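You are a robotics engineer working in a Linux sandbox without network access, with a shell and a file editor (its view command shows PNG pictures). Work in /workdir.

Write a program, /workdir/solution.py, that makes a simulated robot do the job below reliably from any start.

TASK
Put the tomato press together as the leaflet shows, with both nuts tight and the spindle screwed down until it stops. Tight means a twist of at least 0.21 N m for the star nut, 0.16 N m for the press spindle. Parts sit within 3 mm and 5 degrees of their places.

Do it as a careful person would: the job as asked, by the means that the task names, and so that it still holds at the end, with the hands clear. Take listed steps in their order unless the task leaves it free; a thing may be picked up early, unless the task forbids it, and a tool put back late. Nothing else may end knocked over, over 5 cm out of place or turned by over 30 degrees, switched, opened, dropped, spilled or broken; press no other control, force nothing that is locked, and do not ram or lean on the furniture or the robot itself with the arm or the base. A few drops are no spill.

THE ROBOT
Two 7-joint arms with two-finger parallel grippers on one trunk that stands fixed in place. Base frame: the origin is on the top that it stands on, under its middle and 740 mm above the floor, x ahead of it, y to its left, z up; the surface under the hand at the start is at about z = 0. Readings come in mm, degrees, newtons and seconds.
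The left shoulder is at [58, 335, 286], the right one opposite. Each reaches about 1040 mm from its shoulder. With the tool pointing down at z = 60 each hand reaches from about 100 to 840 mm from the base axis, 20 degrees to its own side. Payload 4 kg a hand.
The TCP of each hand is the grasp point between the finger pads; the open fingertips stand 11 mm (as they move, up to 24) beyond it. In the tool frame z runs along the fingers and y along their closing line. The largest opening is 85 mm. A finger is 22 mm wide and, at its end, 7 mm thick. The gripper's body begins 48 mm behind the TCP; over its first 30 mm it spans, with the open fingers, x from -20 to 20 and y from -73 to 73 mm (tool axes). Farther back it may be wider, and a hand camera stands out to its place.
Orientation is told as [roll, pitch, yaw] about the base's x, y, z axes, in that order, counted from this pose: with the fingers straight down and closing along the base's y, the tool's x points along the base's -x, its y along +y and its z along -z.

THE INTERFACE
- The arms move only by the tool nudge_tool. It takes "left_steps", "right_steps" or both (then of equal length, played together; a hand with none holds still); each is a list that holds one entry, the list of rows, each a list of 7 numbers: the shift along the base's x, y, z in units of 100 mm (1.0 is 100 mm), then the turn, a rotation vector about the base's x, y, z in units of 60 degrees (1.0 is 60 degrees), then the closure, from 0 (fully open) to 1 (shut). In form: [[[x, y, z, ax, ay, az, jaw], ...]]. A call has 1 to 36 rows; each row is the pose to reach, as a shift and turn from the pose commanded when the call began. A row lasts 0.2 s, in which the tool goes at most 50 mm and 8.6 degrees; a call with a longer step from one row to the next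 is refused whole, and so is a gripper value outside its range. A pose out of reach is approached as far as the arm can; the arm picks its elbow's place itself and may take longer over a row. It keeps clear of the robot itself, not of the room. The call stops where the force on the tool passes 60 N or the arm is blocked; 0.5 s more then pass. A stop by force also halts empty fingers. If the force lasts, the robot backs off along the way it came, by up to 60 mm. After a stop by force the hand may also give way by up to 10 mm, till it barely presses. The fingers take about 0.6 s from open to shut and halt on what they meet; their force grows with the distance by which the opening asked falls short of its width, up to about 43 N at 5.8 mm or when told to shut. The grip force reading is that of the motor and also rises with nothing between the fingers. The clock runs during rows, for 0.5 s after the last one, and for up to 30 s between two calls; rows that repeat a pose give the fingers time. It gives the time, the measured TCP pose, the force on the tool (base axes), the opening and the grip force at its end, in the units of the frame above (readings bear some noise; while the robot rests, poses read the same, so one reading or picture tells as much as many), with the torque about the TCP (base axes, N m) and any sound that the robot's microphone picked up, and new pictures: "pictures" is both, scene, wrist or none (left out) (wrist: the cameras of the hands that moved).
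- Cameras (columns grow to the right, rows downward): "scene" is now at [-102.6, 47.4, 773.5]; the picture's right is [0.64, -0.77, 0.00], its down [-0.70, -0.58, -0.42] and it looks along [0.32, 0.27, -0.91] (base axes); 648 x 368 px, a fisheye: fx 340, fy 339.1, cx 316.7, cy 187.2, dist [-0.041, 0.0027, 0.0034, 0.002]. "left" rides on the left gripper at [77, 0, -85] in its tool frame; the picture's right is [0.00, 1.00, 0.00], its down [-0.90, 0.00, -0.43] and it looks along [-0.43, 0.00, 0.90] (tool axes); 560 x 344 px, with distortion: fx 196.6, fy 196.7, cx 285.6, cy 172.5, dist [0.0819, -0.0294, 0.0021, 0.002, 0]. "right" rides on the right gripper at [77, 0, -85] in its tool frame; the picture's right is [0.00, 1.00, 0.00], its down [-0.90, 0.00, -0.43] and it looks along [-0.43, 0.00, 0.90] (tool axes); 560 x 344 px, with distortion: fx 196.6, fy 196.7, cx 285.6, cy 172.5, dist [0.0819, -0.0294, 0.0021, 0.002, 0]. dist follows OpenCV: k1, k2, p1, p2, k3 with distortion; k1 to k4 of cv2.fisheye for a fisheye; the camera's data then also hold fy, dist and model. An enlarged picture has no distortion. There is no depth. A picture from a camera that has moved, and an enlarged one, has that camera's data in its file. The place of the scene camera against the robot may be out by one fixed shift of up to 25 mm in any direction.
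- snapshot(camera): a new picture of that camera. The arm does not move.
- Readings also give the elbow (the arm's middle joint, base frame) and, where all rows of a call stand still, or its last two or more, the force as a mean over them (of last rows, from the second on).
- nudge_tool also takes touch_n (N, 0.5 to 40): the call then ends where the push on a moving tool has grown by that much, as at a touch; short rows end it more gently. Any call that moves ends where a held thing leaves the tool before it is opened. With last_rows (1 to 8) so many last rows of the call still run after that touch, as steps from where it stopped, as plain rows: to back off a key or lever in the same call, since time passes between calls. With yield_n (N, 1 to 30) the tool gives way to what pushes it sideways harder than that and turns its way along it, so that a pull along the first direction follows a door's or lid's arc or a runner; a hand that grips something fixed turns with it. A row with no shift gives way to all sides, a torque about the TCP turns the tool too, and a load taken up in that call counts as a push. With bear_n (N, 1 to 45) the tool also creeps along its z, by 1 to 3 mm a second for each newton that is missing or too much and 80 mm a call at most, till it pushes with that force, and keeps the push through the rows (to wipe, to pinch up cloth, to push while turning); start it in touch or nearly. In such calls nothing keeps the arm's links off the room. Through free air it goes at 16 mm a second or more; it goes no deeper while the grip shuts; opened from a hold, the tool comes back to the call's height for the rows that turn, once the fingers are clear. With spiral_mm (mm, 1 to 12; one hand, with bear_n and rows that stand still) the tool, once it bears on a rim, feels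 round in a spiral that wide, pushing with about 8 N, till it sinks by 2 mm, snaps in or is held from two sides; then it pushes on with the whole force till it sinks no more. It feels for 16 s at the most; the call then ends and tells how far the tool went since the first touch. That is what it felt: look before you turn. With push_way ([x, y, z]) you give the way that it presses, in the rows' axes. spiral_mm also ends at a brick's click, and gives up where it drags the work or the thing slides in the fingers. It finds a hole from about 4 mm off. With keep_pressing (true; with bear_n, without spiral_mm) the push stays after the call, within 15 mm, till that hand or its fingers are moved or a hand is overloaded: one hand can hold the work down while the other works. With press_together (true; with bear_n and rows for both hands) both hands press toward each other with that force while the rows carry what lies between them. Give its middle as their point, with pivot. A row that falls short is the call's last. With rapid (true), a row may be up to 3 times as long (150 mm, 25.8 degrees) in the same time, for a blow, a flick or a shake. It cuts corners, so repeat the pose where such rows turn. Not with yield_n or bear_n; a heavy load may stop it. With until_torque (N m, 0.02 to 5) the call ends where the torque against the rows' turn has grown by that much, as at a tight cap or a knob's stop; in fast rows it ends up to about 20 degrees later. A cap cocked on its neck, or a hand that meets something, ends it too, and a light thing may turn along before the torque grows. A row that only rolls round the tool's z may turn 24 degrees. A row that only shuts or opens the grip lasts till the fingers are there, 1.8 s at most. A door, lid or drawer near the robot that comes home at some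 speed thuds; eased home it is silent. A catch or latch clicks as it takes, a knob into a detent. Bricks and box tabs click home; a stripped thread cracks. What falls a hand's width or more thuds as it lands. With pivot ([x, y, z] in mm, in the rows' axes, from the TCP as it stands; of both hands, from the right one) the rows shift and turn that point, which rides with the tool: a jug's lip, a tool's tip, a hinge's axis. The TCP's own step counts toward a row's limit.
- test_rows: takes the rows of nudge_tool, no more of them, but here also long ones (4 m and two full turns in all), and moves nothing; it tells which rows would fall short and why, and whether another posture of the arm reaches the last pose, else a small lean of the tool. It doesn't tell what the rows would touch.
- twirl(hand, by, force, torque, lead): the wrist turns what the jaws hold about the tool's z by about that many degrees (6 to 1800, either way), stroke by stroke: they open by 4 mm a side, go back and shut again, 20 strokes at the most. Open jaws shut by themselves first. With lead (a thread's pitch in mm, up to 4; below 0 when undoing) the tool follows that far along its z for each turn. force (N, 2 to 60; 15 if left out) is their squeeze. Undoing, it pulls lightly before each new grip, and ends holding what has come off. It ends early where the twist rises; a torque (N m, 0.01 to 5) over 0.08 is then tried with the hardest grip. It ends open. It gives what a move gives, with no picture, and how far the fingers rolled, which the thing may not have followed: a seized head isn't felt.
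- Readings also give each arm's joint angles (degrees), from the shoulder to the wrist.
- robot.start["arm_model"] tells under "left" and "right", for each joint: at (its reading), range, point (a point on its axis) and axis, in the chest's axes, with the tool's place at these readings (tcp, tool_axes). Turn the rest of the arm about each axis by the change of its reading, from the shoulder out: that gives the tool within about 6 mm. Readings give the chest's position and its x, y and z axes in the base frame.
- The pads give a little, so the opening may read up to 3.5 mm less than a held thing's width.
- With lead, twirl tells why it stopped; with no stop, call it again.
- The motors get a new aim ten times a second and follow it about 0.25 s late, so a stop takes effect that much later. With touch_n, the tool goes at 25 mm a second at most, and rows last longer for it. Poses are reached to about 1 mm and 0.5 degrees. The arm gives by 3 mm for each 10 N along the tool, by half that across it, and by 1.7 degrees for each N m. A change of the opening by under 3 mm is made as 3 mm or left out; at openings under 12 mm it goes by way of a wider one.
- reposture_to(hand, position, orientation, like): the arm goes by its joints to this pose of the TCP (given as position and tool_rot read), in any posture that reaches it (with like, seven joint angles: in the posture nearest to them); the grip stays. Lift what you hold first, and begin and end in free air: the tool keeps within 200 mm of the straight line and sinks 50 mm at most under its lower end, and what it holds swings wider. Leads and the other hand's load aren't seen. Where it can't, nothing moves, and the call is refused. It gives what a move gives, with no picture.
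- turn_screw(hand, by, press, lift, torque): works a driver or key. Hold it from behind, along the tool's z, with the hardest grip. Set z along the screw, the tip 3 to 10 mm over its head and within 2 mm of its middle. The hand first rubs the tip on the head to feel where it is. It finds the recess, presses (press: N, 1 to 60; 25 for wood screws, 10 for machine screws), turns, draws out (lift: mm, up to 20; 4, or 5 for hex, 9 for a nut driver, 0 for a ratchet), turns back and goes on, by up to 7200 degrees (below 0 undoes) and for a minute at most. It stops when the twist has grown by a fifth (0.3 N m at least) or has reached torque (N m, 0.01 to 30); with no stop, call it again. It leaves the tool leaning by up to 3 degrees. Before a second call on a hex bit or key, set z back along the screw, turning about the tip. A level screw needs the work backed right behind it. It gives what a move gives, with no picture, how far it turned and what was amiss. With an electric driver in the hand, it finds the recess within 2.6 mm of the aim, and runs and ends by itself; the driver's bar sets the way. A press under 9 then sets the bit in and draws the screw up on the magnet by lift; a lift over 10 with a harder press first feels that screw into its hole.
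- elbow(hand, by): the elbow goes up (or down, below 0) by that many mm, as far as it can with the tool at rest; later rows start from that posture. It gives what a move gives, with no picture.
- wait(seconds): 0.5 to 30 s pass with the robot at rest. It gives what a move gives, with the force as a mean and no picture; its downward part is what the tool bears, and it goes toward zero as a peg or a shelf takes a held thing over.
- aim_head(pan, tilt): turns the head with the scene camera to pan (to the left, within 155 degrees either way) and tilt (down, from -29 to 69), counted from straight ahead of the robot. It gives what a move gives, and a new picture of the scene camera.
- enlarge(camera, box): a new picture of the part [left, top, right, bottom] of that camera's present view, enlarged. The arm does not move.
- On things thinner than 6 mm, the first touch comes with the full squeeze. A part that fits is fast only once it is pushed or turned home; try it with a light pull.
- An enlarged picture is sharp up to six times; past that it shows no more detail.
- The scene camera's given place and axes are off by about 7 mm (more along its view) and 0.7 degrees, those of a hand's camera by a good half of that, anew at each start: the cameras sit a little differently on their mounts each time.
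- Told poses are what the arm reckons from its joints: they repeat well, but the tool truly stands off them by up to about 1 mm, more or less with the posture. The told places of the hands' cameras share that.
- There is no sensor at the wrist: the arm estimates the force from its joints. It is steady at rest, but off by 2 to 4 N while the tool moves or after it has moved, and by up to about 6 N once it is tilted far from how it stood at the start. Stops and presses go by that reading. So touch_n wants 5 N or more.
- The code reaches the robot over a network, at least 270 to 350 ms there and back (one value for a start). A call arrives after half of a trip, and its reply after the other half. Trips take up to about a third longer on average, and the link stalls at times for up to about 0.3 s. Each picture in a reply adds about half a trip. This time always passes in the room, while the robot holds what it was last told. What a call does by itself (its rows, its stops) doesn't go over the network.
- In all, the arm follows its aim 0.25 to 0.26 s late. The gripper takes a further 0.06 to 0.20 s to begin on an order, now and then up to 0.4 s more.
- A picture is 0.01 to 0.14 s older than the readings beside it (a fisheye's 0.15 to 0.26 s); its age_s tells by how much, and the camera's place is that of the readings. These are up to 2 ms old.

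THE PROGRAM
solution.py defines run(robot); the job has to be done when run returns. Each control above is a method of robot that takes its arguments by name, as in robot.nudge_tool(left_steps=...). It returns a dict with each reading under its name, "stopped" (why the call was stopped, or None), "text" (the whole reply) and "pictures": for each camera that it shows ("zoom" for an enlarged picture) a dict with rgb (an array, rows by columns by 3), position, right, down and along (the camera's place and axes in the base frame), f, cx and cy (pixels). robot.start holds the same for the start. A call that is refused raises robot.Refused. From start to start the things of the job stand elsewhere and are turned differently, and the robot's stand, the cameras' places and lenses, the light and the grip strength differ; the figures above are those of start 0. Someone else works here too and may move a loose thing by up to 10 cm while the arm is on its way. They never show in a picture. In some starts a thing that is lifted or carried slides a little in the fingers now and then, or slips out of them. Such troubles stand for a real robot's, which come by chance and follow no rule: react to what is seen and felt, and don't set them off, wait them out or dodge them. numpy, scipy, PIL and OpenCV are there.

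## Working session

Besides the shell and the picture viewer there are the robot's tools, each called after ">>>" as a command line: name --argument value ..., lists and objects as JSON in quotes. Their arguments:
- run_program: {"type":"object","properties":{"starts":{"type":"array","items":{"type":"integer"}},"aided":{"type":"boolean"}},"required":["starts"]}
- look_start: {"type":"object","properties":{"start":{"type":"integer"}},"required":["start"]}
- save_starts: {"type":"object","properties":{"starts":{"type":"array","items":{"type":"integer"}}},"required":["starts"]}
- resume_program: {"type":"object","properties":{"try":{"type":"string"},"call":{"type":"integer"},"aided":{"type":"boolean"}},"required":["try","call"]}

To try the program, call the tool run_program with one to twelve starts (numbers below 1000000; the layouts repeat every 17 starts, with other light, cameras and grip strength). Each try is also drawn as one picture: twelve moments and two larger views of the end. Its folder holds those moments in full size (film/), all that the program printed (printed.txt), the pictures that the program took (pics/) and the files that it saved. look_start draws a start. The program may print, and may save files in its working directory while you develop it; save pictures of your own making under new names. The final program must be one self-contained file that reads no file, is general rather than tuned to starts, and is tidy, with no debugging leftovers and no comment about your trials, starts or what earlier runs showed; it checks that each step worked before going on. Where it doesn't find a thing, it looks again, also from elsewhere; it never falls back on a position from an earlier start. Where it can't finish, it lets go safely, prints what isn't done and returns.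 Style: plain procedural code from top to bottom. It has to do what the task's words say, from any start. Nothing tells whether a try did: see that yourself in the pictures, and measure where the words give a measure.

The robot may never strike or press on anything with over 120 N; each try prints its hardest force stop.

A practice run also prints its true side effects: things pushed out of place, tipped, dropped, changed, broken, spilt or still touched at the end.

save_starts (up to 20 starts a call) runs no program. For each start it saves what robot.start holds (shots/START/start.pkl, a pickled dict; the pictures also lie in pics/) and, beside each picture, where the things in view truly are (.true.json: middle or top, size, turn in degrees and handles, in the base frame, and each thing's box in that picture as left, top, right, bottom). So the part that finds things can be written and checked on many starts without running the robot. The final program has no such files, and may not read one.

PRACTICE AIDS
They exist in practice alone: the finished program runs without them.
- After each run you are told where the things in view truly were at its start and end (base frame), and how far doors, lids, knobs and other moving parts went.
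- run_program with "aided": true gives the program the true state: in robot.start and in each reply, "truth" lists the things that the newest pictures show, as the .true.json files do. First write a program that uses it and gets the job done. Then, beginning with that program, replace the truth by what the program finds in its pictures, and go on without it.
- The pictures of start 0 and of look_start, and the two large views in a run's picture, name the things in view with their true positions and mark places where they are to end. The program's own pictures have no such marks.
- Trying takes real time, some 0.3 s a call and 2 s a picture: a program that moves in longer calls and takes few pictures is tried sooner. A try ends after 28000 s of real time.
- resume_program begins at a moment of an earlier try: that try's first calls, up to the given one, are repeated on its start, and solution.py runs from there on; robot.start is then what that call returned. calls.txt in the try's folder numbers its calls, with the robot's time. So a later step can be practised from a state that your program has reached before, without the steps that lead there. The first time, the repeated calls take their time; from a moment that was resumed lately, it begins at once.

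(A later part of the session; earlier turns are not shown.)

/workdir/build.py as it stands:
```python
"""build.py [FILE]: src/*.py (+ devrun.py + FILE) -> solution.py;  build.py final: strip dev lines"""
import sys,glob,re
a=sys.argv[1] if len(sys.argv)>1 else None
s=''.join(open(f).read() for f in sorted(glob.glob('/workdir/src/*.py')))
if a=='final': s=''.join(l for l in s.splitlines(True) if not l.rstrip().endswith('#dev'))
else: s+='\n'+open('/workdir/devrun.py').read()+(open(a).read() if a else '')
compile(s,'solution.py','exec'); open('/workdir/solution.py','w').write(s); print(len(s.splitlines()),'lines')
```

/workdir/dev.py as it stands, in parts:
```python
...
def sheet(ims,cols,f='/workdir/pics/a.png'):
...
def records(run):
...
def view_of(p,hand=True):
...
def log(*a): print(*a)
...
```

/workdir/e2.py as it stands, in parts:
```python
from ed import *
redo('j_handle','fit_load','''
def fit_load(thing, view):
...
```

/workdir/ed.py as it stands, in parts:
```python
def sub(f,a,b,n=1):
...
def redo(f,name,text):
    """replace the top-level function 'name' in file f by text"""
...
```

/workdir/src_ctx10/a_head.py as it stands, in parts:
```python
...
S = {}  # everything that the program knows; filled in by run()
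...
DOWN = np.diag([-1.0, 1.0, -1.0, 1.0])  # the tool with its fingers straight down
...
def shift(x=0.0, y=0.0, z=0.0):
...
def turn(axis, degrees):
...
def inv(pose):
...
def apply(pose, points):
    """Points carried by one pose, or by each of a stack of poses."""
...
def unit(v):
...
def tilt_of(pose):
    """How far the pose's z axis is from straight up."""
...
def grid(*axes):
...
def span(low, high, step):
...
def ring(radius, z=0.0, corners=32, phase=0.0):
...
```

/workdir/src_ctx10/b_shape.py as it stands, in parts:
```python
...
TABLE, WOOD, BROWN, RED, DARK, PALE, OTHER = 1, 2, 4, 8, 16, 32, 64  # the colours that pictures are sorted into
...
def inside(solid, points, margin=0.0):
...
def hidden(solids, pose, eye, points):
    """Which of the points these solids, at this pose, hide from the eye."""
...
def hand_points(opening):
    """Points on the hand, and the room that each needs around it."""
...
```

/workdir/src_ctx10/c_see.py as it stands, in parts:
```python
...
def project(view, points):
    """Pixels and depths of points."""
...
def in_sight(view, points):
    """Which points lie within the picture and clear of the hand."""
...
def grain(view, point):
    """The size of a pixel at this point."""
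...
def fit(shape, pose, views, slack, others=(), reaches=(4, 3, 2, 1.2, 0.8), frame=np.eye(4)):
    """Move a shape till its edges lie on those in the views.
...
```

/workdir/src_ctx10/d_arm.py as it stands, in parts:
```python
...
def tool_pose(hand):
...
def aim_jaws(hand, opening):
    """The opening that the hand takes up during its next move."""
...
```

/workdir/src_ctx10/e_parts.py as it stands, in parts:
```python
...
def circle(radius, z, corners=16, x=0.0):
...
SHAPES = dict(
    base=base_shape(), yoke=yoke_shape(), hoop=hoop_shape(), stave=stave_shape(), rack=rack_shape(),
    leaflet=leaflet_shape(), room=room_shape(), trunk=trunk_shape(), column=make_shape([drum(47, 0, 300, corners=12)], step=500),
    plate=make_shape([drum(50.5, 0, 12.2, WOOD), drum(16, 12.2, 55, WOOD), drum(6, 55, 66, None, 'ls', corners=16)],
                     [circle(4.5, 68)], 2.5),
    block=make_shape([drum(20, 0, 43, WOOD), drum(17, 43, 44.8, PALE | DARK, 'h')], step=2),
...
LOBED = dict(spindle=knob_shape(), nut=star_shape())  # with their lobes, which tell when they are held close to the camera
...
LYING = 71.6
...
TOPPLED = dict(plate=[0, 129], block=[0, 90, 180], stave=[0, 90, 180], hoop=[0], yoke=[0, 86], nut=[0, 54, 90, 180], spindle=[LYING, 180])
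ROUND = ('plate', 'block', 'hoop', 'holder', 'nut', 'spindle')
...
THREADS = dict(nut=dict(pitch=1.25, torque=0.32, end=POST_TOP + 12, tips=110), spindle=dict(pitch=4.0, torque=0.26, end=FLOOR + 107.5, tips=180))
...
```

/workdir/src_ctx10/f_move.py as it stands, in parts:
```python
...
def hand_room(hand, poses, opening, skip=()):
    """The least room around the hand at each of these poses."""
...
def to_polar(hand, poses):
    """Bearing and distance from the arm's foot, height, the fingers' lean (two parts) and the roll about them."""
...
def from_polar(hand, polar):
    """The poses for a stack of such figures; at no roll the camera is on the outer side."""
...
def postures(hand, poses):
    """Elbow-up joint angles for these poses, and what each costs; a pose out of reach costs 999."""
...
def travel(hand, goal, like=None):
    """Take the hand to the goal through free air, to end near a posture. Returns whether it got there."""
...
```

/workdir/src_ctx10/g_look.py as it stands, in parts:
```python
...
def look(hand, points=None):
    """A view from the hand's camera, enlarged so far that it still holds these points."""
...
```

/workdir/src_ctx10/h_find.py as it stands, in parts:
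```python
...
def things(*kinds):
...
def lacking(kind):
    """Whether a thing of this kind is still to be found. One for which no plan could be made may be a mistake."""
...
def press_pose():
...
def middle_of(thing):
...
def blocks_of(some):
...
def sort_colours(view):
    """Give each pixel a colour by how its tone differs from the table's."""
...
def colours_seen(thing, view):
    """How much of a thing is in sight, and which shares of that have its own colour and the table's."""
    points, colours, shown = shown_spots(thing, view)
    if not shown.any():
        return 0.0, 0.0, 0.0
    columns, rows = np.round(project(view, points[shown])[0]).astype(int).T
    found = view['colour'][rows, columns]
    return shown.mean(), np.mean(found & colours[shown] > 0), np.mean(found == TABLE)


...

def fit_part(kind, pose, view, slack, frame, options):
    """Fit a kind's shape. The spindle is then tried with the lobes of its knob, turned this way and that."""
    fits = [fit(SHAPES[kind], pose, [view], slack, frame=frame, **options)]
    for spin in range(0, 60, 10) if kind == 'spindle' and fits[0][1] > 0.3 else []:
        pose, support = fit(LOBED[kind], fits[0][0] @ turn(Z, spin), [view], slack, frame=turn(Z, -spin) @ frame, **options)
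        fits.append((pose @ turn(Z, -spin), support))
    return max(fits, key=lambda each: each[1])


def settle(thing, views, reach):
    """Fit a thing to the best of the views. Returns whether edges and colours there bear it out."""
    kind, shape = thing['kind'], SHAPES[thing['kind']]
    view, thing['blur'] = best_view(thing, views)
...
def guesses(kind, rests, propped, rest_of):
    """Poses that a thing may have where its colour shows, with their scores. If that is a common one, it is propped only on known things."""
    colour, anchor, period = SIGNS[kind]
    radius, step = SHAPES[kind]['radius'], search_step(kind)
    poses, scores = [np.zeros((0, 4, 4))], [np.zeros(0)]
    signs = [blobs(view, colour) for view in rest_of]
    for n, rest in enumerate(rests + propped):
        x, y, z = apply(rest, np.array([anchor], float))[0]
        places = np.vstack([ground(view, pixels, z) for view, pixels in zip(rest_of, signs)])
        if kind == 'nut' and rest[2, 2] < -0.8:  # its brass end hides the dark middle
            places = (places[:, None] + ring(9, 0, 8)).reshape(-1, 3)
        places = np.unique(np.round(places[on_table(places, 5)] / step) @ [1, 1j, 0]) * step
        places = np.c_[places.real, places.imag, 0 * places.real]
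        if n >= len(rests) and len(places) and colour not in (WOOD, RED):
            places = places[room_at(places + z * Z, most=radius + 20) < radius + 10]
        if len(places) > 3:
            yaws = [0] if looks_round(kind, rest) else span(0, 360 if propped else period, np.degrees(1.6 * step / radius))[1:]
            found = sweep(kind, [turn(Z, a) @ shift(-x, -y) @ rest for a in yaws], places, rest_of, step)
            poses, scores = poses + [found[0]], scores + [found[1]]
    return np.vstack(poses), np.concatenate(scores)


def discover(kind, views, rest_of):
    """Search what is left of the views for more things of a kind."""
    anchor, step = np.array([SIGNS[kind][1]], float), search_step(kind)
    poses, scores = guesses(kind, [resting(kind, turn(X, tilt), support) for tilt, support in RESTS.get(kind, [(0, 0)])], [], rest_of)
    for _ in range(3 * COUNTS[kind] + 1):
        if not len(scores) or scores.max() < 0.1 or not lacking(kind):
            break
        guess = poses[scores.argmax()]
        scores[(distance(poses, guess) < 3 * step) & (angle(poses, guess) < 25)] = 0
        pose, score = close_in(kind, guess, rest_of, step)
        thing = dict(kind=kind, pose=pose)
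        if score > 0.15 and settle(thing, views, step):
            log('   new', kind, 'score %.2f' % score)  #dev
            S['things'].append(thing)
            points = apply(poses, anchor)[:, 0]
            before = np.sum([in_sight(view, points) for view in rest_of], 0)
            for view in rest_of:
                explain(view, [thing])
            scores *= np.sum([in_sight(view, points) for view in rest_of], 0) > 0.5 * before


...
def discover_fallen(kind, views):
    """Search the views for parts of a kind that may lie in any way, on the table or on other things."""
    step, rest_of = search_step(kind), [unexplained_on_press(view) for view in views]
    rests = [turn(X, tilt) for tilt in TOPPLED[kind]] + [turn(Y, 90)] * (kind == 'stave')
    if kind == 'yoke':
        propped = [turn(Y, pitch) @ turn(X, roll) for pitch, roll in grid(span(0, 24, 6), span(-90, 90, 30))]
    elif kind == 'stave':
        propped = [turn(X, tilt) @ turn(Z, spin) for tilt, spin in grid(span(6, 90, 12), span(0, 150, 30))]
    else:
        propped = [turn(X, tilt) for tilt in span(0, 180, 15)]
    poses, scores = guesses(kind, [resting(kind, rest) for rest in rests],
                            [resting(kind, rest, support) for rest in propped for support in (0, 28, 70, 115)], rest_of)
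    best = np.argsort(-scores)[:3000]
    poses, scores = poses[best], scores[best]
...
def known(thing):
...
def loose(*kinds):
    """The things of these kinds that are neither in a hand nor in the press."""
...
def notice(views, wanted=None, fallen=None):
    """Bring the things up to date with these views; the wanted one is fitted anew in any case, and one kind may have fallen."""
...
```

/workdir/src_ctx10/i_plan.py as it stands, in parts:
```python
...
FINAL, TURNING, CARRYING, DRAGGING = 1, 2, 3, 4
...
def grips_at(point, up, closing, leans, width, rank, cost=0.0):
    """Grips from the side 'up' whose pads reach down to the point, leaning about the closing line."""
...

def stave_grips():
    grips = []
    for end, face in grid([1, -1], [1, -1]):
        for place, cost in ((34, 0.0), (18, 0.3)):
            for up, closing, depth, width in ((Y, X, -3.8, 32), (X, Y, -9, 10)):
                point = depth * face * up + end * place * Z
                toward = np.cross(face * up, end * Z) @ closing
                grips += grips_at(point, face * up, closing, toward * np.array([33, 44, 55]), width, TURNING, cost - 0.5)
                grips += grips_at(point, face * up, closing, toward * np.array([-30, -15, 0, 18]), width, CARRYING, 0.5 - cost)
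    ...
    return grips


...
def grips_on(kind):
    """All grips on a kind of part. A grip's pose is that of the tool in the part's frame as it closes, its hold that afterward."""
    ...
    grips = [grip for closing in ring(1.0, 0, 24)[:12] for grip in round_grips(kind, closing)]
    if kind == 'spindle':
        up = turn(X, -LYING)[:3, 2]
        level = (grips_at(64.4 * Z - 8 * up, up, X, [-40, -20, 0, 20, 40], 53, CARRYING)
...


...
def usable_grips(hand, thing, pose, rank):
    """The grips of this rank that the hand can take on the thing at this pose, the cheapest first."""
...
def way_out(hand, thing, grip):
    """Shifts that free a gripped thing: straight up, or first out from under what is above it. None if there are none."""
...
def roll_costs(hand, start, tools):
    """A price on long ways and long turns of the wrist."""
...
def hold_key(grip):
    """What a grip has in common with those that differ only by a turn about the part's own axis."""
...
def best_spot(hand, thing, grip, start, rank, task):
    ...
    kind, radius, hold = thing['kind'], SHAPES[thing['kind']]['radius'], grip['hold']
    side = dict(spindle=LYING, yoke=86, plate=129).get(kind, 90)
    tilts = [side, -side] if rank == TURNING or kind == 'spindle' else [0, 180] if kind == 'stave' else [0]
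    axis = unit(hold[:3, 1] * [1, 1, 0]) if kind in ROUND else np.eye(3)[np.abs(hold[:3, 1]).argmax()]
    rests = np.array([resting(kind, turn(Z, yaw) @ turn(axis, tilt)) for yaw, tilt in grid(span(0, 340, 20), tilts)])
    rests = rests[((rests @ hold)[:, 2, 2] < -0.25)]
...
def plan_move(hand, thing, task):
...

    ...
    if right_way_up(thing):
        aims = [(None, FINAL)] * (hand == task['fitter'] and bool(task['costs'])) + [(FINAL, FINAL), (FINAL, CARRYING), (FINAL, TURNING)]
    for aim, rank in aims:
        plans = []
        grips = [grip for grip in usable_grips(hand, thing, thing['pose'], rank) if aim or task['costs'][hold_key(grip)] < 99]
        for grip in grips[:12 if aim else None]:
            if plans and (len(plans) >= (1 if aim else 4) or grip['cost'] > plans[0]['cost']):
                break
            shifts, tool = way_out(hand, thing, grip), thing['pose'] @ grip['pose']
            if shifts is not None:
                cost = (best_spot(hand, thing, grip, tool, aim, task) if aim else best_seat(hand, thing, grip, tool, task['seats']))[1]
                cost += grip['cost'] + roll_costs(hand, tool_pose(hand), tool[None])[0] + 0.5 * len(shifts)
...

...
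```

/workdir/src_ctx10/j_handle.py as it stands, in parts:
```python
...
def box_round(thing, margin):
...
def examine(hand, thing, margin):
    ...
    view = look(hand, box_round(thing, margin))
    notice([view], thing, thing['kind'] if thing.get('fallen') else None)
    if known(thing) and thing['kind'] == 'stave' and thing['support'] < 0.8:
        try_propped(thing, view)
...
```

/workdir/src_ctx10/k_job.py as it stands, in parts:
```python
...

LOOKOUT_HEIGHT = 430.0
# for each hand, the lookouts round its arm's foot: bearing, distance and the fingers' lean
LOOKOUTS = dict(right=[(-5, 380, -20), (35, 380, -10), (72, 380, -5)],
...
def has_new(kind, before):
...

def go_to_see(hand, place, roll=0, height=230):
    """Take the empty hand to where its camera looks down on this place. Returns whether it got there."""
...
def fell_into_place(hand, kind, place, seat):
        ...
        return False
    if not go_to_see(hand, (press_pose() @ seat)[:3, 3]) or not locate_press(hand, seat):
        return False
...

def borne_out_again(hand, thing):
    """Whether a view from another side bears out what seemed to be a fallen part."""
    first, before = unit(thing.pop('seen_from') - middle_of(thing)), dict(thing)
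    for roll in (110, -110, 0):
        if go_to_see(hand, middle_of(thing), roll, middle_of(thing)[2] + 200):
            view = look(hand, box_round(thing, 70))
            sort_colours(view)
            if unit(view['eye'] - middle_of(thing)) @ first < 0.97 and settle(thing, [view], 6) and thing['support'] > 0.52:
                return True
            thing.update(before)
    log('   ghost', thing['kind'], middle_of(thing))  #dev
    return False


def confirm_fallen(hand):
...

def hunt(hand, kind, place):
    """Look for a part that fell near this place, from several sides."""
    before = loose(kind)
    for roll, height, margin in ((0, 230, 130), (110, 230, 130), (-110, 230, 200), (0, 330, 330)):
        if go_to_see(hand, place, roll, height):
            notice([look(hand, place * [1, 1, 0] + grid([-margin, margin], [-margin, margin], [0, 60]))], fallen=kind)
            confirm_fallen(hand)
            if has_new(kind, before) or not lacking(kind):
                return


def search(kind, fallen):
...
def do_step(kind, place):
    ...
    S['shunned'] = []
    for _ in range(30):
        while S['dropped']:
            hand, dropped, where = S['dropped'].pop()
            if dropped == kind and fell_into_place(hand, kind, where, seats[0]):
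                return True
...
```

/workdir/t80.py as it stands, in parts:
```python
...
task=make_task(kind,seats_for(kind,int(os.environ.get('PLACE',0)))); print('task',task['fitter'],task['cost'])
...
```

```bash
cd /workdir; cat src/b_shape.py; grep -n "^def " src/c_see.py; sed -n '/^def facing_spots/,/^def covered/p' src/c_see.py; cat t80.py; cat ed.py
```

```text
# ---------------------------------------------------------------- shapes

TABLE, WOOD, BROWN, RED, DARK, PALE, OTHER = 1, 2, 4, 8, 16, 32, 64  # the colours that pictures are sorted into


def loft(low, high, round_=False, colour=None, edges='lsh'):
    """A convex solid between two polygons; edges names those that show: low, side, high."""
    low, high = np.array(low, float), np.array(high, float)
    middle = (low.mean(0) + high.mean(0)) / 2
    normals = np.cross(np.roll(high, -1, 0) - low, high - np.roll(low, -1, 0))
    caps = [np.cross(p - p.mean(0), np.roll(p, -1, 0) - p.mean(0)).sum(0) for p in (low, high)]
    normals, anchors = unit(np.vstack([normals, caps])), np.vstack([low, low[0], high[0]])
    normals *= np.sign(((anchors - middle) * normals).sum(1))[:, None]
    corners, offsets = np.vstack([low, high]), (normals * anchors).sum(1)
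    return dict(low=low, high=high, normals=normals, offsets=offsets, planes=np.c_[normals, offsets].astype(np.float32),
                middle=middle, radius=np.linalg.norm(corners - middle, axis=1).max(), round=round_, colour=colour, edges=edges,
                box=np.array([corners.min(0), corners.max(0)], np.float32)[..., None])


def oblong(x0, x1, y0, y1, z):
    return np.array([[x0, y0, z], [x1, y0, z], [x1, y1, z], [x0, y1, z]], float)


def cuboid(x0, x1, y0, y1, z0, z1, colour=None, edges='lsh'):
    return loft(oblong(x0, x1, y0, y1, z0), oblong(x0, x1, y0, y1, z1), False, colour, edges)


def drum(radius, z0, z1, colour=None, edges='lsh', x=0.0, corners=32):
    return loft(ring(radius, z0, corners) + x * X, ring(radius, z1, corners) + x * X, True, colour, edges)


def slab(profile, half_width, colour=None, edges='lsh'):
    """A solid with this outline in the x-z plane."""
    return loft(*[[(x, y, z) for x, z in profile] for y in (-half_width, half_width)], False, colour, edges)


def lobed(radius, depth, lobes, z):
    outline = ring(1.0, 0.0, 8 * lobes)
    return outline * (radius - depth * (1 - np.cos(np.arange(8 * lobes) * np.pi / 4)) / 2)[:, None] + z * Z


def inside(solid, points, margin=0.0):
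    return (points @ solid['normals'].T - solid['offsets']).max(-1) < margin


def skin(solids, step):
    """Points all over these solids, about a step apart."""
    points = []
    for solid in solids:
        low, high = solid['low'], solid['high']
        outlines = [low + part * (high - low) for part in span(0, 1, step / np.linalg.norm(high - low, axis=1).max())]
        for cap in (low, high):
            size = np.linalg.norm(cap - cap.mean(0), axis=1).mean()
            outlines += [cap + part * (cap.mean(0) - cap) for part in span(0, 1, 1.3 * step / size)[1:]]
        dense = np.vstack([low, high] + [a + span(0, 1, step / (np.linalg.norm(b - a) + 1e-6))[:, None] * (b - a)
                                         for outline in outlines for a, b in zip(outline, np.roll(outline, -1, 0))])
        points.append(dense[np.unique(np.round(dense / (0.8 * step)), axis=0, return_index=True)[1]])
    points = np.vstack(points)
    return points[~np.any([inside(solid, points, -0.5) for solid in solids], 0)]


def face_spots(solid):
    """Points on a solid's faces, well within their edges, each with its normal and colour."""
    low, high, normals = solid['low'], solid['high'], solid['normals']
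    faces = [([low[i - 1], low[i], high[i], high[i - 1]], normals[:-2][i - 1]) for i in range(0, len(low), 3 if solid['round'] else 1)]
    spots = []
    for cap, normal in ((low, normals[-2]), (high, normals[-1])):
        if len(cap) == 4:
            faces.append((cap, normal))
        else:
            spots += [(0.65 * corner + 0.35 * cap.mean(0), normal) for corner in cap[::1 + len(cap) // 16]]
    for (a, b, c, d), normal in faces:
        counts = [int(np.clip(np.linalg.norm(side) / 14, 1, 7)) for side in (b - a, d - a)]
        for u, v in grid(*[(np.arange(count) + 0.5) / count for count in counts]):
            spots.append(((1 - v) * (a + u * (b - a)) + v * (d + u * (c - d)), normal))
    return [(point, normal, solid['colour']) for point, normal in spots]


def make_shape(solids, lines=(), step=4.0, spots=(), most=999):
    """Solids with sample points on their edges.

    A line is a polygon with its face's normal, or with two if it shows only in outline; spots are (points, normal, colour).
    """
    segments, spots = [], [(point, normal, colour) for points, normal, colour in spots for point in points]
    for solid in solids:
        low, high, normals = solid['low'], solid['high'], solid['normals']
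        for i in range(len(low)):
            j = (i + 1) % len(low)
            for kind, a, b, other in (('l', low[i], low[j], -2), ('h', high[i], high[j], -1), ('s', low[j], high[j], j)):
                if kind in solid['edges']:
                    segments.append((a, b, normals[i], normals[other], kind == 's' and solid['round']))
        spots += [spot for spot in face_spots(solid) if spot[2] and not any(inside(other, spot[0] + spot[1]) for other in solids)]
    for polygon, *normals in lines:
        segments += [(a, b, normals[0], normals[-1], len(normals) > 1) for a, b in zip(polygon[:-1], polygon[1:])]
    rows = []
    for a, b, first, second, outline_only in segments:
        count = int(np.clip(round(np.linalg.norm(b - a) / step), 1, most))
        rows += [np.r_[a + (b - a) * (k + 0.5) / count, unit(b - a), first, second, outline_only] for k in range(count)]
    rows = np.array(rows).reshape(-1, 13)
    corners = np.vstack([solid[k] for solid in solids for k in ('low', 'high')])
    return dict(solids=solids, points=rows[:, :3], along=rows[:, 3:6], first=rows[:, 6:9], second=rows[:, 9:12],
                outline_only=rows[:, 12] > 0, corners=corners, middle=(corners.min(0) + corners.max(0)) / 2,
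                radius=np.ptp(corners, axis=0).max() / 2, spots=np.array([spot[0] for spot in spots]),
                spot_normals=np.array([spot[1] for spot in spots]), spot_colours=np.array([spot[2] for spot in spots], np.uint8))


def closed(polygon):
    return np.vstack([polygon, polygon[:1]])


def hidden(solids, pose, eye, points):
    """Which of the points these solids, at this pose, hide from the eye."""
    back = inv(pose)
    eye = apply(back, eye[None])[0]
    rays = apply(back, points) - eye
    ways = unit(rays)
    result = np.zeros(len(points), bool)
    for solid in solids:
        to_middle = solid['middle'] - eye
        near = np.flatnonzero(~result & (np.square(ways @ to_middle) > to_middle @ to_middle - solid['radius'] ** 2))
        if len(near):
            slope = rays[near] @ solid['normals'].T
            cut = (solid['offsets'] - 0.25 - solid['normals'] @ eye) / np.where(np.abs(slope) < 1e-9, 1e-9, slope)
            enter = np.where(slope < 0, cut, 0).max(1)
            result[near] = enter < np.where(slope >= 0, cut, 1).min(1).clip(max=1)
    return result


def fingertip(opening):
    """How far the fingertips stand beyond the TCP at this opening."""
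    return np.sqrt(57.15 ** 2 - (opening / 2 - 5.3) ** 2) - 32.4


def hand_solids(opening, link_width=20):
    """Two pads with their backs, two links, the palm, then the body and what is mounted on it."""
    half, tip = opening / 2, fingertip(opening)
    knee = -64 - 27 * opening / 85
    link = [(half + 1, tip - 39), (half + 15, tip - 39), (half + 33, tip - 49), (max(70, half + 30), knee), (55, -98), (7, -89)]
    pads, links = [], []
    for side in (1, -1):
        pads += [cuboid(-11, 11, side * half, side * (half + 7), tip - 37.5, tip),
                 cuboid(-11, 11, side * (half + 7), side * (half + 13.5), tip - 42, tip - 6.5)]
        links.append(loft(*[[(x, side * y, z) for y, z in link] for x in (-link_width, link_width)]))
    return pads + links + [cuboid(-20, 20, -25, 25, -100, -46), drum(40, -230, -98, corners=12),
                           cuboid(-56, -30, -15, 15, -123, -83), cuboid(35, 99, -15, 15, -120, -78),
                           cuboid(30, 86, -46, 46, -162, -122)]


@functools.cache
def hand_points(opening):
    """Points on the hand, and the room that each needs around it."""
    solids = hand_solids(opening)
    groups = [skin(solids[:4], 8.5), skin(solids[4:7], 18), skin(solids[7:], 30)]
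    return np.vstack(groups), np.repeat([0.0, 2.0, 5.0], [len(group) for group in groups])
4:def project(view, points):
11:def lookup(image, pixels):
20:def in_sight(view, points):
25:def tones(rgb):
31:def ground(view, pixels, z=0.0):
37:def covered(view, blocks, grow=0):
56:def grain(view, point):
61:def faces_shown(shape, pose, view):
67:def shown_edges(shape, pose, view, others=(), samples=700):
78:def find_edges(view, points, along, reach):
99:def fit(shape, pose, views, slack, others=(), reaches=(4, 3, 2, 1.2, 0.8), frame=np.eye(4)):
137:def edge_maps(view, slop):
159:def pixel_table(view, points, shifts):
167:def edge_scores(shape, pose, shifts, view, slop, samples=64):
181:def facing_spots(shape, pose, view):
189:def colour_scores(shape, pose, shifts, view):
def facing_spots(shape, pose, view):
    """The places and colours of those spots on a shape that face the camera."""
    eye = apply(inv(pose), view['eye'][None])[0]
    facing = (unit(eye - shape['spots']) * shape['spot_normals']).sum(1) > 0.2
    shaded = (shape['spot_colours'] == WOOD) & (shape['spot_normals'] @ pose[2, :3] < 0.5)
    return apply(pose, shape['spots'][facing]), (shape['spot_colours'] | np.uint8(BROWN) * shaded)[facing]


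def colour_scores(shape, pose, shifts, view):
    """The share of the shape's spots that have their colour in the view, for each of the shifts."""
    points, colours = facing_spots(shape, pose, view)
    rows, columns = pixel_table(view, points, shifts)
    shown = view['open'][rows, columns]
    return (((view['colour'][rows, columns] & colours) > 0) * shown).sum(1) / np.maximum(shown.sum(1), 1)
"""t80.py RUN t kind [x y]: the planner on the state at that time (for the loose thing nearest x y)"""
from t47 import *
import dev
dev.log=lambda *a:None; dev.check=lambda t:''
run,t,kind=sys.argv[1],float(sys.argv[2]),sys.argv[3]
p=restore(run,t); S['fallen']=set()
th=loose(kind); th=min(th,key=lambda x:np.linalg.norm(middle_of(x)[:2]-np.array(sys.argv[4:6],float))) if len(sys.argv)>4 else th[0]
print(middle_of(th),'tilt',round(tilt_of(th['pose'])),'axis',th['pose'][:3,2],'near',[(o['kind'],middle_of(o).round().tolist()) for o in neighbours(th) if np.linalg.norm(middle_of(o)-middle_of(th))<200])
task=make_task(kind,seats_for(kind,int(os.environ.get('PLACE',0)))); print('task',task['fitter'],task['cost'])
for h in SIDE:
    for r in (FINAL,TURNING,CARRYING,DRAGGING): 
        g=usable_grips(h,th,th['pose'],r)
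        if g: print(h,r,len(g),[(round(x['cost'],1),round(lean(th['pose']@x['pose'])),way_out(h,th,x) is not None) for x in g[:4]])
t0=time.time(); pl=choose(kind,task)
print(pl and (pl['hand'],pl['thing']['kind'],'aim',pl['aim'],round(pl['cost'],1),pl['grip']['width'],round(lean(pl['thing']['pose']@pl['grip']['pose']))),round(time.time()-t0,1))
def sub(f,a,b,n=1):
    f='/workdir/src/'+f+'.py' if '.' not in f else f
    s=open(f).read(); assert s.count(a)>=1,(f,a); open(f,'w').write(s.replace(a,b) if n==0 else s.replace(a,b,n))
def redo(f,name,text):
    """replace the top-level function 'name' in file f by text"""
    import re
    f='/workdir/src/'+f+'.py'; s=open(f).read(); a=s.index('def '+name+'(')
    m=re.search(r'\n\n\n(?=\S)',s[a:]); b=a+m.start()+1 if m else len(s)
    open(f,'w').write(s[:a]+text.strip('\n')+'\n'+s[b:])
```

```bash
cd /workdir
cat > /tmp/e.py <<'EOF'
from ed import *
# --- pinches
sub('i_plan','''def stave_grips():''','''def pinches(kind, point, closing, width):
    """Carrying grips from all round a closing line through this point, where the part itself isn't in the hand's way."""
    ups = [turn(closing, a)[:3, :3] @ np.cross(closing, X if closing[2] else Z) for a in range(0, 360, 18)]
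    grips = [grip for up in ups for grip in grips_at(point - 8 * up, up, closing, [0], width, CARRYING, 2)]
    hand = np.vstack([hand_points(round(width) + 8)[0] - back * Z for back in (0, 25)])
    points = apply(np.array([grip['pose'] for grip in grips]), hand)
    blocked = np.any([inside(solid, points, 1.5) for solid in SHAPES[kind]['solids']], axis=(0, 2))
    return [grip for grip, hit in zip(grips, blocked) if not hit]


def stave_grips():''')
sub('i_plan','''    grips = []
    for side in (1, -1):
        grips += grips_at(np.array([30 * side, 0, 38])''','''    grips = pinches('yoke', 51.5 * Z, Z, 25) + pinches('yoke', 51.5 * Z, Y, 31.6)
    for side in (1, -1):
        for x, z, closing, width in ((40, 49, Z, 18), (62, 48, Z, 16.5), (40, 49, Y, 22.6), (70, 48, Y, 22.6), (116, 6, X, 66)):
            grips += pinches('yoke', np.array([x * side, 0, z]), closing, width)
        grips += grips_at(np.array([30 * side, 0, 38])''')
sub('i_plan','''    if kind == 'spindle':
        up = turn(X, -LYING)[:3, 2]''','''    # the heights and widths at which a part may be pinched across its axis, and with the distance from that, along it
    across, (height, width, out) = dict(plate=([(42, 32)], (6.1, 12.2, 39)), block=([(12, 40), (33, 40)], (22.4, 44.8, 4)),
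                                        nut=([(15, 29)], (11, 22, 3)), spindle=([(25, 12), (65, 53)], (65.7, 16.6, 19)),
                                        hoop=([], (8, 16, 66)))[kind]
    some = pinches(kind, height * Z + out * X, Z, width) + [grip for z, size in across for grip in pinches(kind, z * Z, X, size)]
    grips += [dict(grip, pose=turn(Z, a) @ grip['pose'], hold=turn(Z, a) @ grip['hold']) for grip in some for a in range(0, 360, 30)]
    if kind == 'spindle':
        up = turn(X, -LYING)[:3, 2]''')
sub('i_plan','''    axis = unit(hold[:3, 1] * [1, 1, 0]) if kind in ROUND else np.eye(3)[np.abs(hold[:3, 1]).argmax()]
''','''    across = hold[:3, 1] if abs(hold[2, 1]) < 0.7 else hold[:3, 0]
    axis = unit(across * [1, 1, 0]) if kind in ROUND else X if kind == 'yoke' else np.eye(3)[np.abs(across).argmax()]
''')
sub('i_plan','''    side = dict(spindle=LYING, yoke=86, plate=129).get(kind, 90)''','''    side = dict(spindle=LYING, yoke=86, plate=129, hoop=0).get(kind, 90)''')
sub('i_plan','''        aims = [(None, FINAL)] * (hand == task['fitter'] and bool(task['costs'])) + [(FINAL, FINAL), (FINAL, CARRYING), (FINAL, TURNING)]
''','''        aims = [(None, FINAL)] * (hand == task['fitter'] and bool(task['costs']))
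        aims += [(FINAL, FINAL), (FINAL, CARRYING), (FINAL, TURNING)] + [(TURNING, CARRYING)] * bool(thing.get('fallen'))
''')
sub('i_plan','''        plans = []
        grips = [grip for grip in usable_grips(hand, thing, thing['pose'], rank) if aim or task['costs'][hold_key(grip)] < 99]
        for grip in grips[:12 if aim else None]:
            if plans and (len(plans) >= (1 if aim else 4) or grip['cost'] > plans[0]['cost']):
                break
            shifts, tool = way_out(hand, thing, grip), thing['pose'] @ grip['pose']
            if shifts is not None:
''','''        plans, tried = [], set()
        grips = [grip for grip in usable_grips(hand, thing, thing['pose'], rank) if aim or task['costs'][hold_key(grip)] < 99]
        for grip in grips[:60]:
            if len(tried) > 12 or plans and (len(plans) >= (1 if aim else 4) or grip['cost'] > plans[0]['cost']):
                break
            shifts = None if aim and hold_key(grip) in tried else way_out(hand, thing, grip)
            if shifts is not None:
                tool = thing['pose'] @ grip['pose']
                tried.add(hold_key(grip))
''')
EOF
PYTHONPATH=/workdir python3 /tmp/e.py; python3 build.py x4.py; cat t47.py | head -40
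cat > tt.py <<'EOF'
from dev import *
import time
for k in TOPPLED:
    t0=time.time(); g=grips_on(k); print(k,len(g),sum(x['rank']==CARRYING for x in g),round(time.time()-t0,2))
EOF
python3 tt.py
for a in "022_start108 245 plate" "022_start108 746 block" "022_start100 1100 yoke" "022_start102 1300 yoke" "022_start100 1740 nut"; do echo "== $a"; python3 t80.py $a; done
```

```text
2434 lines
from dev import *
def restore(run,t):
    R=records(run); p=[p for p in R if p['t']<=t][-1]; setup(int(run.split('start')[1]))
    V=[view_of(q) for q in R[:12] if q['tag']=='survey']; first=next(q for q in R if q['tag']!='survey'); S.update(things=first['things'],table=first['table'])
    [sort_colours(v) for v in V]; map_clutter(V); clutter=S['clutter']
    S.update(things=p['things'],table=p['table'],seated=[t for t in p['things'] if 'seat' in t],shunned=[],rods=dict(left=[],right=[]),active='left',spout=np.zeros(3),clutter=clutter,fallen=set(),dropped=[])
    for h in SIDE:
        S['read'][h+'_joint angles']=p['q'][h]; T=forward(h,p['q'][h][None])[0][0]
        S['read'][h+'_position']=T[:3,3]; S['read'][h+'_tool_rot']=Rotation.from_matrix(T[:3,:3]@DOWN[:3,:3]).as_euler('xyz',degrees=True)
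        S['held'][h]=next((t for t in p['things'] if t.get('hand')==h),None)
    S['read'][p['hand']+'_finger_gap']=p['gap']; S['jaw']=dict(left=1-p['gap']/85,right=1.0); S['read'][OTHER_HAND[p['hand']]+'_finger_gap']=0
    note_rest(OTHER_HAND[p['hand']]); S['camera'][p['hand']]=p['camera']
    return p
if __name__=='__main__':
    restore('013_start21',1195)
    th=[t for t in loose('stave') if lean(t['pose'])<10][0]
    for pl in (7,8,9):
      for g in usable_grips('left',th,th['pose'],FINAL)[:3]:
        tools=press_pose()@seats_for('stave',pl)@g['pose']; tools=tools[tools[:,2,2]<0]
        print(pl,'lean',lean(g['pose']).round(),to_polar('left',tools)[:,[1,3,4,5]].round().tolist(),'room',hand_room('left',tools,16,[th]),hand_room('left',tools@shift(0,0,-40),16,[th]),postures('left',tools)[1],postures('left',shift(0,0,40)@tools)[1])
plate 792 624 0.16
block 1752 1584 0.19
stave 384 156 0.03
hoop 408 360 0.11
yoke 492 464 0.43
nut 1224 1104 0.12
spindle 948 828 0.19
== 022_start108 245 plate
[409.77 244.16  26.28] tilt 129 axis [-0.36 -0.69 -0.63] near [('holder', [348.0, 137.0, 18.0]), ('hoop', [284.0, 283.0, 8.0]), ('spindle', [442.0, 66.0, 18.0])]
task left 1.9878091746818676
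left 3 6 [(np.float64(2.0), 48, True), (np.float64(2.0), 48, True), (np.float64(2.2), 39, True), (np.float64(2.2), 39, True)]
right 3 4 [(np.float64(2.1), 48, True), (np.float64(2.1), 48, True), (np.float64(3.6), 48, True), (np.float64(3.6), 48, True)]
('left', 'plate', 'aim', 2, np.float64(6.6), 32, 48) 0.1
== 022_start108 746 block
[420.63 426.88  20.  ] tilt 90 axis [-0.5  -0.87 -0.  ] near [('base', [308.0, 497.0, 56.0]), ('plate', [407.0, 244.0, 26.0]), ('hoop', [284.0, 283.0, 8.0])]
task left 0.16000000000000003
left 3 11 [(np.float64(3.0), 35, True), (np.float64(3.0), 35, True), (np.float64(3.0), 35, True), (np.float64(3.0), 35, True)]
('left', 'block', 'aim', 2, np.float64(6.8), 40, 35) 0.1
== 022_start100 1100 yoke
[432.66 307.39  33.82] tilt 32 axis [-0.51  0.15  0.85] near [('base', [320.0, 300.0, 56.0]), ('stave', [300.0, 238.0, 68.0]), ('stave', [388.0, 283.0, 68.0]), ('stave', [356.0, 347.0, 68.0]), ('stave', [268.0, 302.0, 68.0]), ('hoop', [328.0, 293.0, 112.0]), ('stave', [549.0, 377.0, 5.0]), ('stave', [537.0, 426.0, 5.0]), ('block', [312.0, 311.0, 22.0])]
task left 0.28039711331437833
left 3 1 [(np.float64(3.6), 40, True)]
right 2 2 [(np.float64(2.1), 24, True), (np.float64(2.4), 31, True)]
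('left', 'yoke', 'aim', 2, np.float64(7.9), 66, 40) 0.1
== 022_start102 1300 yoke
[ 235.63 1122.98   15.3 ] tilt 86 axis [0.11 0.99 0.07] near [('rack', [214.0, 951.0, 13.0]), ('stave', [314.0, 950.0, 11.0]), ('stave', [389.0, 1027.0, 5.0]), ('stave', [291.0, 1075.0, 5.0])]
task left 0.11918133913415804
left 3 1 [(np.float64(2.2), 22, True)]
('left', 'yoke', 'aim', 2, np.float64(7.1), 66, 22) 0.1
== 022_start100 1740 nut
[246.42  34.23  13.75] tilt 54 axis [ 0.81 -0.07  0.59] near [('holder', [219.0, 69.0, 17.0]), ('spindle', [218.0, 66.0, 41.0])]
task left 2.7750581932203238
None 0.2
```

```bash
cd /workdir; cat > /tmp/e.py <<'EOF'
from ed import *
# --- vantage planner
redo('k_job','go_to_see','''
def go_to_see(hand, place, far, tried):
    """Take the empty hand to where its camera sees this place from about so far, and not from the sides tried, to which that is added.

    Returns whether it got there.
    """
    bearing = to_polar(hand, shift(*place) @ DOWN)[0]
    tools = from_polar(hand, grid(bearing + span(-60, 60, 12), span(220, 700, 40), place[2] + far + [-90, -20, 50], [0],
                                  span(-36, 24, 12), span(-110, 110, 55)))
    cameras = tools @ S['camera'][hand]
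    local, sides = apply(inv(cameras), place[None])[:, 0], unit(cameras[:, :3, 3] - place)
    costs = np.square((unit(local) - unit(Z - 0.15 * Y)) / 0.3).sum(1) + np.square((np.linalg.norm(local, axis=1) - far) / 90)
    costs += 8 * np.abs(sides[:, 2] - 0.96) + sum(4 * np.exp((sides @ side - 1) / 0.04) for side in tried)
    costs += 2 * roll_costs(hand, tool_pose(hand), tools)
    best = np.argsort(costs)[:1200]
    best = best[hand_room(hand, tools[best], 0) > 15]
    costs[best] += postures(hand, tools[best])[1] if len(best) else 0
    tall, spots = blocks_of(things('trunk', 'column', 'leaflet')), place + ring(25, 10, 4)
    clear = (n for n in sorted(best, key=lambda n: costs[n])
             if costs[n] < 12 and not any(hidden(solids, pose, cameras[n, :3, 3], spots).any() for solids, pose in tall))
    aim_jaws(hand, 0)
    for _, n in zip(range(8), clear):
        if travel(hand, tools[n]):
            tried.append(sides[n])
            return True
    return False
''')
sub('k_job','''go_to_see(hand, (press_pose() @ seat)[:3, 3]) or''','''go_to_see(hand, (press_pose() @ seat)[:3, 3], 280, []) or''')
redo('k_job','borne_out_again','''
def borne_out_again(hand, thing):
    """Whether a view from another side, if there is any to be had, bears out what seemed to be a fallen part."""
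    tried, before = [unit(thing.pop('seen_from') - middle_of(thing))], dict(thing)
    while len(tried) < 4 and go_to_see(hand, middle_of(thing), 285, tried):
        view = look(hand, box_round(thing, 70))
        sort_colours(view)
        if tried[-1] @ tried[0] < 0.97 and settle(thing, [view], 6) and thing['support'] > 0.52:
            return True
        thing.update(before)
    log('   ghost', thing['kind'], middle_of(thing), len(tried))  #dev
    return len(tried) == 1
''')
redo('k_job','hunt','''
def hunt(hand, kind, place):
    """Look for a part that fell near this place, from several sides."""
    before, place, tried = loose(kind), place * [1, 1, 0], []
    for far, margin in ((320, 130), (320, 130), (320, 200), (420, 330)):
        if go_to_see(hand, place, far, tried):
            notice([look(hand, place + grid([-margin, margin], [-margin, margin], [0, 60]))], fallen=kind)
            confirm_fallen(hand)
            if has_new(kind, before) or not lacking(kind):
                return
''')
# --- setbacks
sub('k_job','''    for _ in range(30):
        while S['dropped']:
            hand, dropped, where = S['dropped'].pop()
''','''    for _ in range(40):
        if S['read']['t'] > PATIENCE:
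            break
        while S['dropped']:
            hand, dropped, where = S['dropped'].pop()
            setbacks = 0
''')
sub('k_job','''LOOKOUT_HEIGHT = 430.0
''','''PATIENCE = 5000.0  # seconds, after which the job is given up
LOOKOUT_HEIGHT = 430.0
''')
# --- block
sub('c_see','''    shaded = (shape['spot_colours'] == WOOD) & (shape['spot_normals'] @ pose[2, :3] < 0.5)
    return apply(pose, shape['spots'][facing]), (shape['spot_colours'] | np.uint8(BROWN) * shaded)[facing]
''','''    colours, upward = shape['spot_colours'], shape['spot_normals'] @ pose[2, :3]
    shaded, mirrors = (colours == WOOD) & (upward < 0.5), (colours == PALE | DARK) & (upward < 0.9)
    return apply(pose, shape['spots'][facing]), (colours | np.uint8(BROWN) * shaded | np.uint8(TABLE | OTHER) * mirrors)[facing]
''')
sub('h_find','''np.mean(found & colours[shown] > 0), np.mean(found == TABLE)''','''np.mean(found & colours[shown] > 0), np.mean(found & ~colours[shown] == TABLE)''')
redo('h_find','fit_part','''
def fit_part(kind, pose, view, slack, frame, options):
    """Fit a kind's shape. The spindle is then tried with the lobes of its knob, and a block that has fallen the other way round."""
    fits = [fit(SHAPES[kind], pose, [view], slack, frame=frame, **options)]
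    for spin in range(0, 60, 10) if kind == 'spindle' and fits[0][1] > 0.3 else []:
        pose, support = fit(LOBED[kind], fits[0][0] @ turn(Z, spin), [view], slack, frame=turn(Z, -spin) @ frame, **options)
        fits.append((pose @ turn(Z, -spin), support))
    if kind == 'block' and kind in S['fallen']:
        flip = shift(*2 * SHAPES[kind]['middle']) @ turn(X, 180)
        fits.append(fit(SHAPES[kind], pose @ flip, [view], slack, frame=flip @ frame, **options))
    return max(fits, key=lambda each: each[1])
''')
# --- strict after a fall
sub('h_find','''        if score > 0.15 and settle(thing, views, step):''','''        # a part that has fallen may lie in other ways than these, so it has to fit well
        if score > 0.15 and settle(thing, views, step) and (thing['support'] > 0.68 or kind not in S['fallen']):''')
sub('j_handle','''    notice([view], thing, thing['kind'] if thing.get('fallen') else None)
    if known(thing) and thing['kind'] == 'stave' and thing['support'] < 0.8:''','''    notice([view], thing, thing['kind'] if thing.get('fallen') or thing['kind'] in S['fallen'] else None)
    if known(thing) and thing['kind'] in {'stave', *S['fallen']} and thing['support'] < 0.8:''')
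sub('h_find','''grid(span(0, 24, 6), span(-90, 90, 30))]''','''grid(span(0, 42, 7), span(-150, 180, 30))]''')
sub('h_find','''        if kind == 'nut' and rest[2, 2] < -0.8:  # its brass end hides the dark middle
            places = (places[:, None] + ring(9, 0, 8)).reshape(-1, 3)''','''        if kind in THREADS and rest[2, 2] < -0.8:  # its metal end hides the dark middle
            places = (places[:, None] + ring(9 if kind == 'nut' else 17, 0, 8)).reshape(-1, 3)''')
EOF
PYTHONPATH=/workdir python3 /tmp/e.py; python3 build.py x4.py; cat t77.py; cat t73.py; grep -n "block" runs/022_start108/log.txt | sed -n 1,400p | grep -n "tilt 9\|tilt 8" | head -20
```

```text
2460 lines
from t47 import *
import dev
# t77.py run kind pic...: discover_fallen on single pictures
def mlog(*a):
    if 'fallen' in a[0]: print('   ',*[np.round(x,1) if isinstance(x,(float,np.ndarray)) else x for x in a],end='')
dev.log=mlog; dev.check=lambda t:''
run,kind=sys.argv[1:3]; R=records(run); ims=[]
for i in map(int,sys.argv[3:]):
    restore(run,R[i]['t']); p=R[i]; S.update(things=p['things'],seated=[t for t in p['things'] if 'seat' in t]); v=view_of(p); sort_colours(v)
    if kind!='stave':
        for th in loose(kind): forget(th)
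    for th in loose(*os.environ.get('FORGET','').split()): forget(th)
    before=list(S['things']); t0=time.time(); discover_fallen(kind,[v]); print(' |',i,p['tag'],'cpu',round(time.time()-t0,1))
    ims.append(overlay(v,[(SHAPES[t['kind']],t['pose']) for t in S['things'][len(before):]],1.2))
sheet(ims,2)
from dev import *
# t73.py run x y z half pic pic ...: crops round a point
R=records(sys.argv[1]); P=np.array(sys.argv[2:5],float); half=float(sys.argv[5]); ims=[]
for i in map(int,sys.argv[6:]):
    p=R[i]; v=view_of(p); c=project(v,P[None])[0][0]; s=200/(half/grain(v,P))
    M=np.array([[s,0,200-s*c[0]],[0,s,200-s*c[1]]])
    im=cv2.warpAffine((255*(v['rgb'][...,::-1]/255.)**.7).astype('u1'),M,(400,400),flags=cv2.INTER_CUBIC)
    cv2.putText(im,'%d t%.0f %s'%(i,p['t'],p['tag']),(5,15),0,.5,(255,255,255)); ims.append(im)
sheet(ims,4)
12:1853:636    fit block [215.  -79.7  20. ] tilt 90.0 blur 3.66 support 0.59 shown 0.50 own 1.00 bare 0.00
13:1854:636    fit block [215.1 -79.6  20. ] tilt 90.0 blur 3.66 support 0.59 shown 0.50 own 1.00 bare 0.00
14:1856:636    fit block [215.9 -82.2  20. ] tilt 90.0 blur 3.65 support 0.50 shown 0.44 own 0.86 bare 0.00
15:1857:636    fit block [215.8 -82.9  20. ] tilt 90.0 blur 4.75 support 0.54 shown 0.44 own 0.86 bare 0.00
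16:1859:636    fit block [217.8 -86.9  20. ] tilt 90.0 blur 3.61 support 0.48 shown 0.50 own 1.00 bare 0.00
17:1860:636    fit block [218.  -86.7  20. ] tilt 90.0 blur 3.60 support 0.50 shown 0.50 own 1.00 bare 0.00
18:1862:636    fit block [221.  -81.3  20. ] tilt 90.0 blur 3.64 support 0.63 shown 0.50 own 0.50 bare 0.00
19:1864:636    fit block [221.9 -76.8  20. ] tilt 90.0 blur 3.66 support 0.49 shown 0.50 own 0.75 bare 0.25
20:1865:636    fit block [221.8 -76.9  20. ] tilt 90.0 blur 3.66 support 0.46 shown 0.50 own 0.75 bare 0.25
21:1867:636    fit block [222.  -78.2  20. ] tilt 90.0 blur 3.65 support 0.53 shown 0.50 own 1.00 bare 0.00
22:1868:636    fit block [222.4 -77.9  20. ] tilt 90.0 blur 3.65 support 0.44 shown 0.50 own 1.00 bare 0.00
23:1870:636    fit block [220.9 -81.3  20. ] tilt 90.0 blur 3.64 support 0.62 shown 0.50 own 0.50 bare 0.00
29:1880:636    fit block [214.4 -65.   20. ] tilt 90.0 blur 1.43 support 0.17 shown 0.80 own 0.38 bare 0.44
30:1882:636    fit block [211.3 -75.2  20. ] tilt 90.0 blur 1.61 support 0.20 shown 0.70 own 0.43 bare 0.43
31:1884:636    fallen block [215.1 -79.6  20. ] 90.0 0.59 0.15 TRUE-est [ 5.9 -4.4 -0. ] yaw -156.0 tilt 90 z [-1.0, 41.0]
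32:1886:641    fit block [217.  -84.6  20. ] tilt 90.0 blur 1.24 support 0.39 shown 0.90 own 0.67 bare 0.22
33:1889:655    fit block [216.6 -76.5  20. ] tilt 90.0 blur 0.93 support 0.30 shown 1.00 own 0.88 bare 0.12
35:1892:660    fit block [221.8 -86.   20. ] tilt 90.0 blur 1.65 support 0.94 shown 0.85 own 1.00 bare 0.00
36:1893:660    fit block [221.8 -86.   20. ] tilt 90.0 blur 1.65 support 0.93 shown 0.85 own 1.00 bare 0.00
39:1898:660    fit block [224.5 -96.1  20. ] tilt 90.0 blur 1.36 support 0.39 shown 0.95 own 0.63 bare 0.21
```

```bash
cd /workdir; cat > tt.py <<'EOF'
from dev import *
import glob
# pictures of lying blocks, close
rows=[]
for run in sorted(glob.glob('runs/022_start*')):
    r=run[5:]; R=records(r)
    for i,p in enumerate(R):
        for th in p['things']:
            if th['kind']=='block' and not th.get('hand') and 'seat' not in th and tilt_of(th['pose'])>60 and p['tag']=='examine':
                v=view_of(p); g=grain(v,middle_of(th))
                c=unit(v['eye']-middle_of(th))@th['pose'][:3,2]
                if g<0.5 and in_sight(v,middle_of(th)[None])[0]: print(r,i,round(p['t']),middle_of(th).round(),round(g,2),round(c,2),round(th['support'],2))
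EOF
python3 tt.py | awk 'NR%1==0' | head -40
```

```text
022_start102 67 393 [414. 517.  20.] 0.42 0.38 0.62
022_start103 45 340 [354. -86.  20.] 0.32 -0.72 0.99
022_start103 50 384 [295.   3.  20.] 0.3 0.92 0.95
022_start103 57 442 [159. 154.  20.] 0.37 -0.16 0.75
022_start103 62 471 [350. 104.  20.] 0.43 0.37 0.68
022_start103 102 708 [350. 102.  22.] 0.24 -0.36 1.0
022_start103 107 740 [372.  75.  20.] 0.45 0.37 0.84
022_start106 115 439 [-104. -199.   20.] 0.39 -0.7 1.0
022_start106 117 444 [-104. -200.   20.] 0.4 -0.7 0.98
022_start106 124 527 [242. -76.  20.] 0.4 -0.69 0.99
022_start106 131 583 [301.  53.  20.] 0.45 0.36 0.88
022_start108 216 673 [221. -83.  20.] 0.3 0.91 0.92
```

```bash
cd /workdir; cat > tt.py <<'EOF'
from dev import *
ims=[]
for r,i in (('022_start102',67),('022_start103',45),('022_start103',50),('022_start103',57),('022_start103',62),('022_start103',102),('022_start106',115),('022_start108',216)):
    p=records(r)[i]; th=[t for t in p['things'] if t['kind']=='block'][0]; v=view_of(p); P=middle_of(th)
    c=project(v,P[None])[0][0]; s=150/(42/grain(v,P)); M=np.array([[s,0,150-s*c[0]],[0,s,150-s*c[1]]])
    im=cv2.warpAffine((255*(v['rgb'][...,::-1]/255.)**.7).astype('u1'),M,(300,300),flags=cv2.INTER_CUBIC)
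    for pts,col in ((ring(6.3,0,24),(0,255,0)),(ring(17,44.8,24),(255,0,0))):
        for q in project(v,apply(th['pose'],pts))[0]: cv2.circle(im,tuple(int(x) for x in M@np.r_[q,1]),1,col,-1)
    cv2.putText(im,'%s %d'%(r[-3:],i),(5,15),0,.5,(255,255,255)); ims.append(im)
sheet(ims,4)
EOF
python3 tt.py
```

```text
(no output)
```

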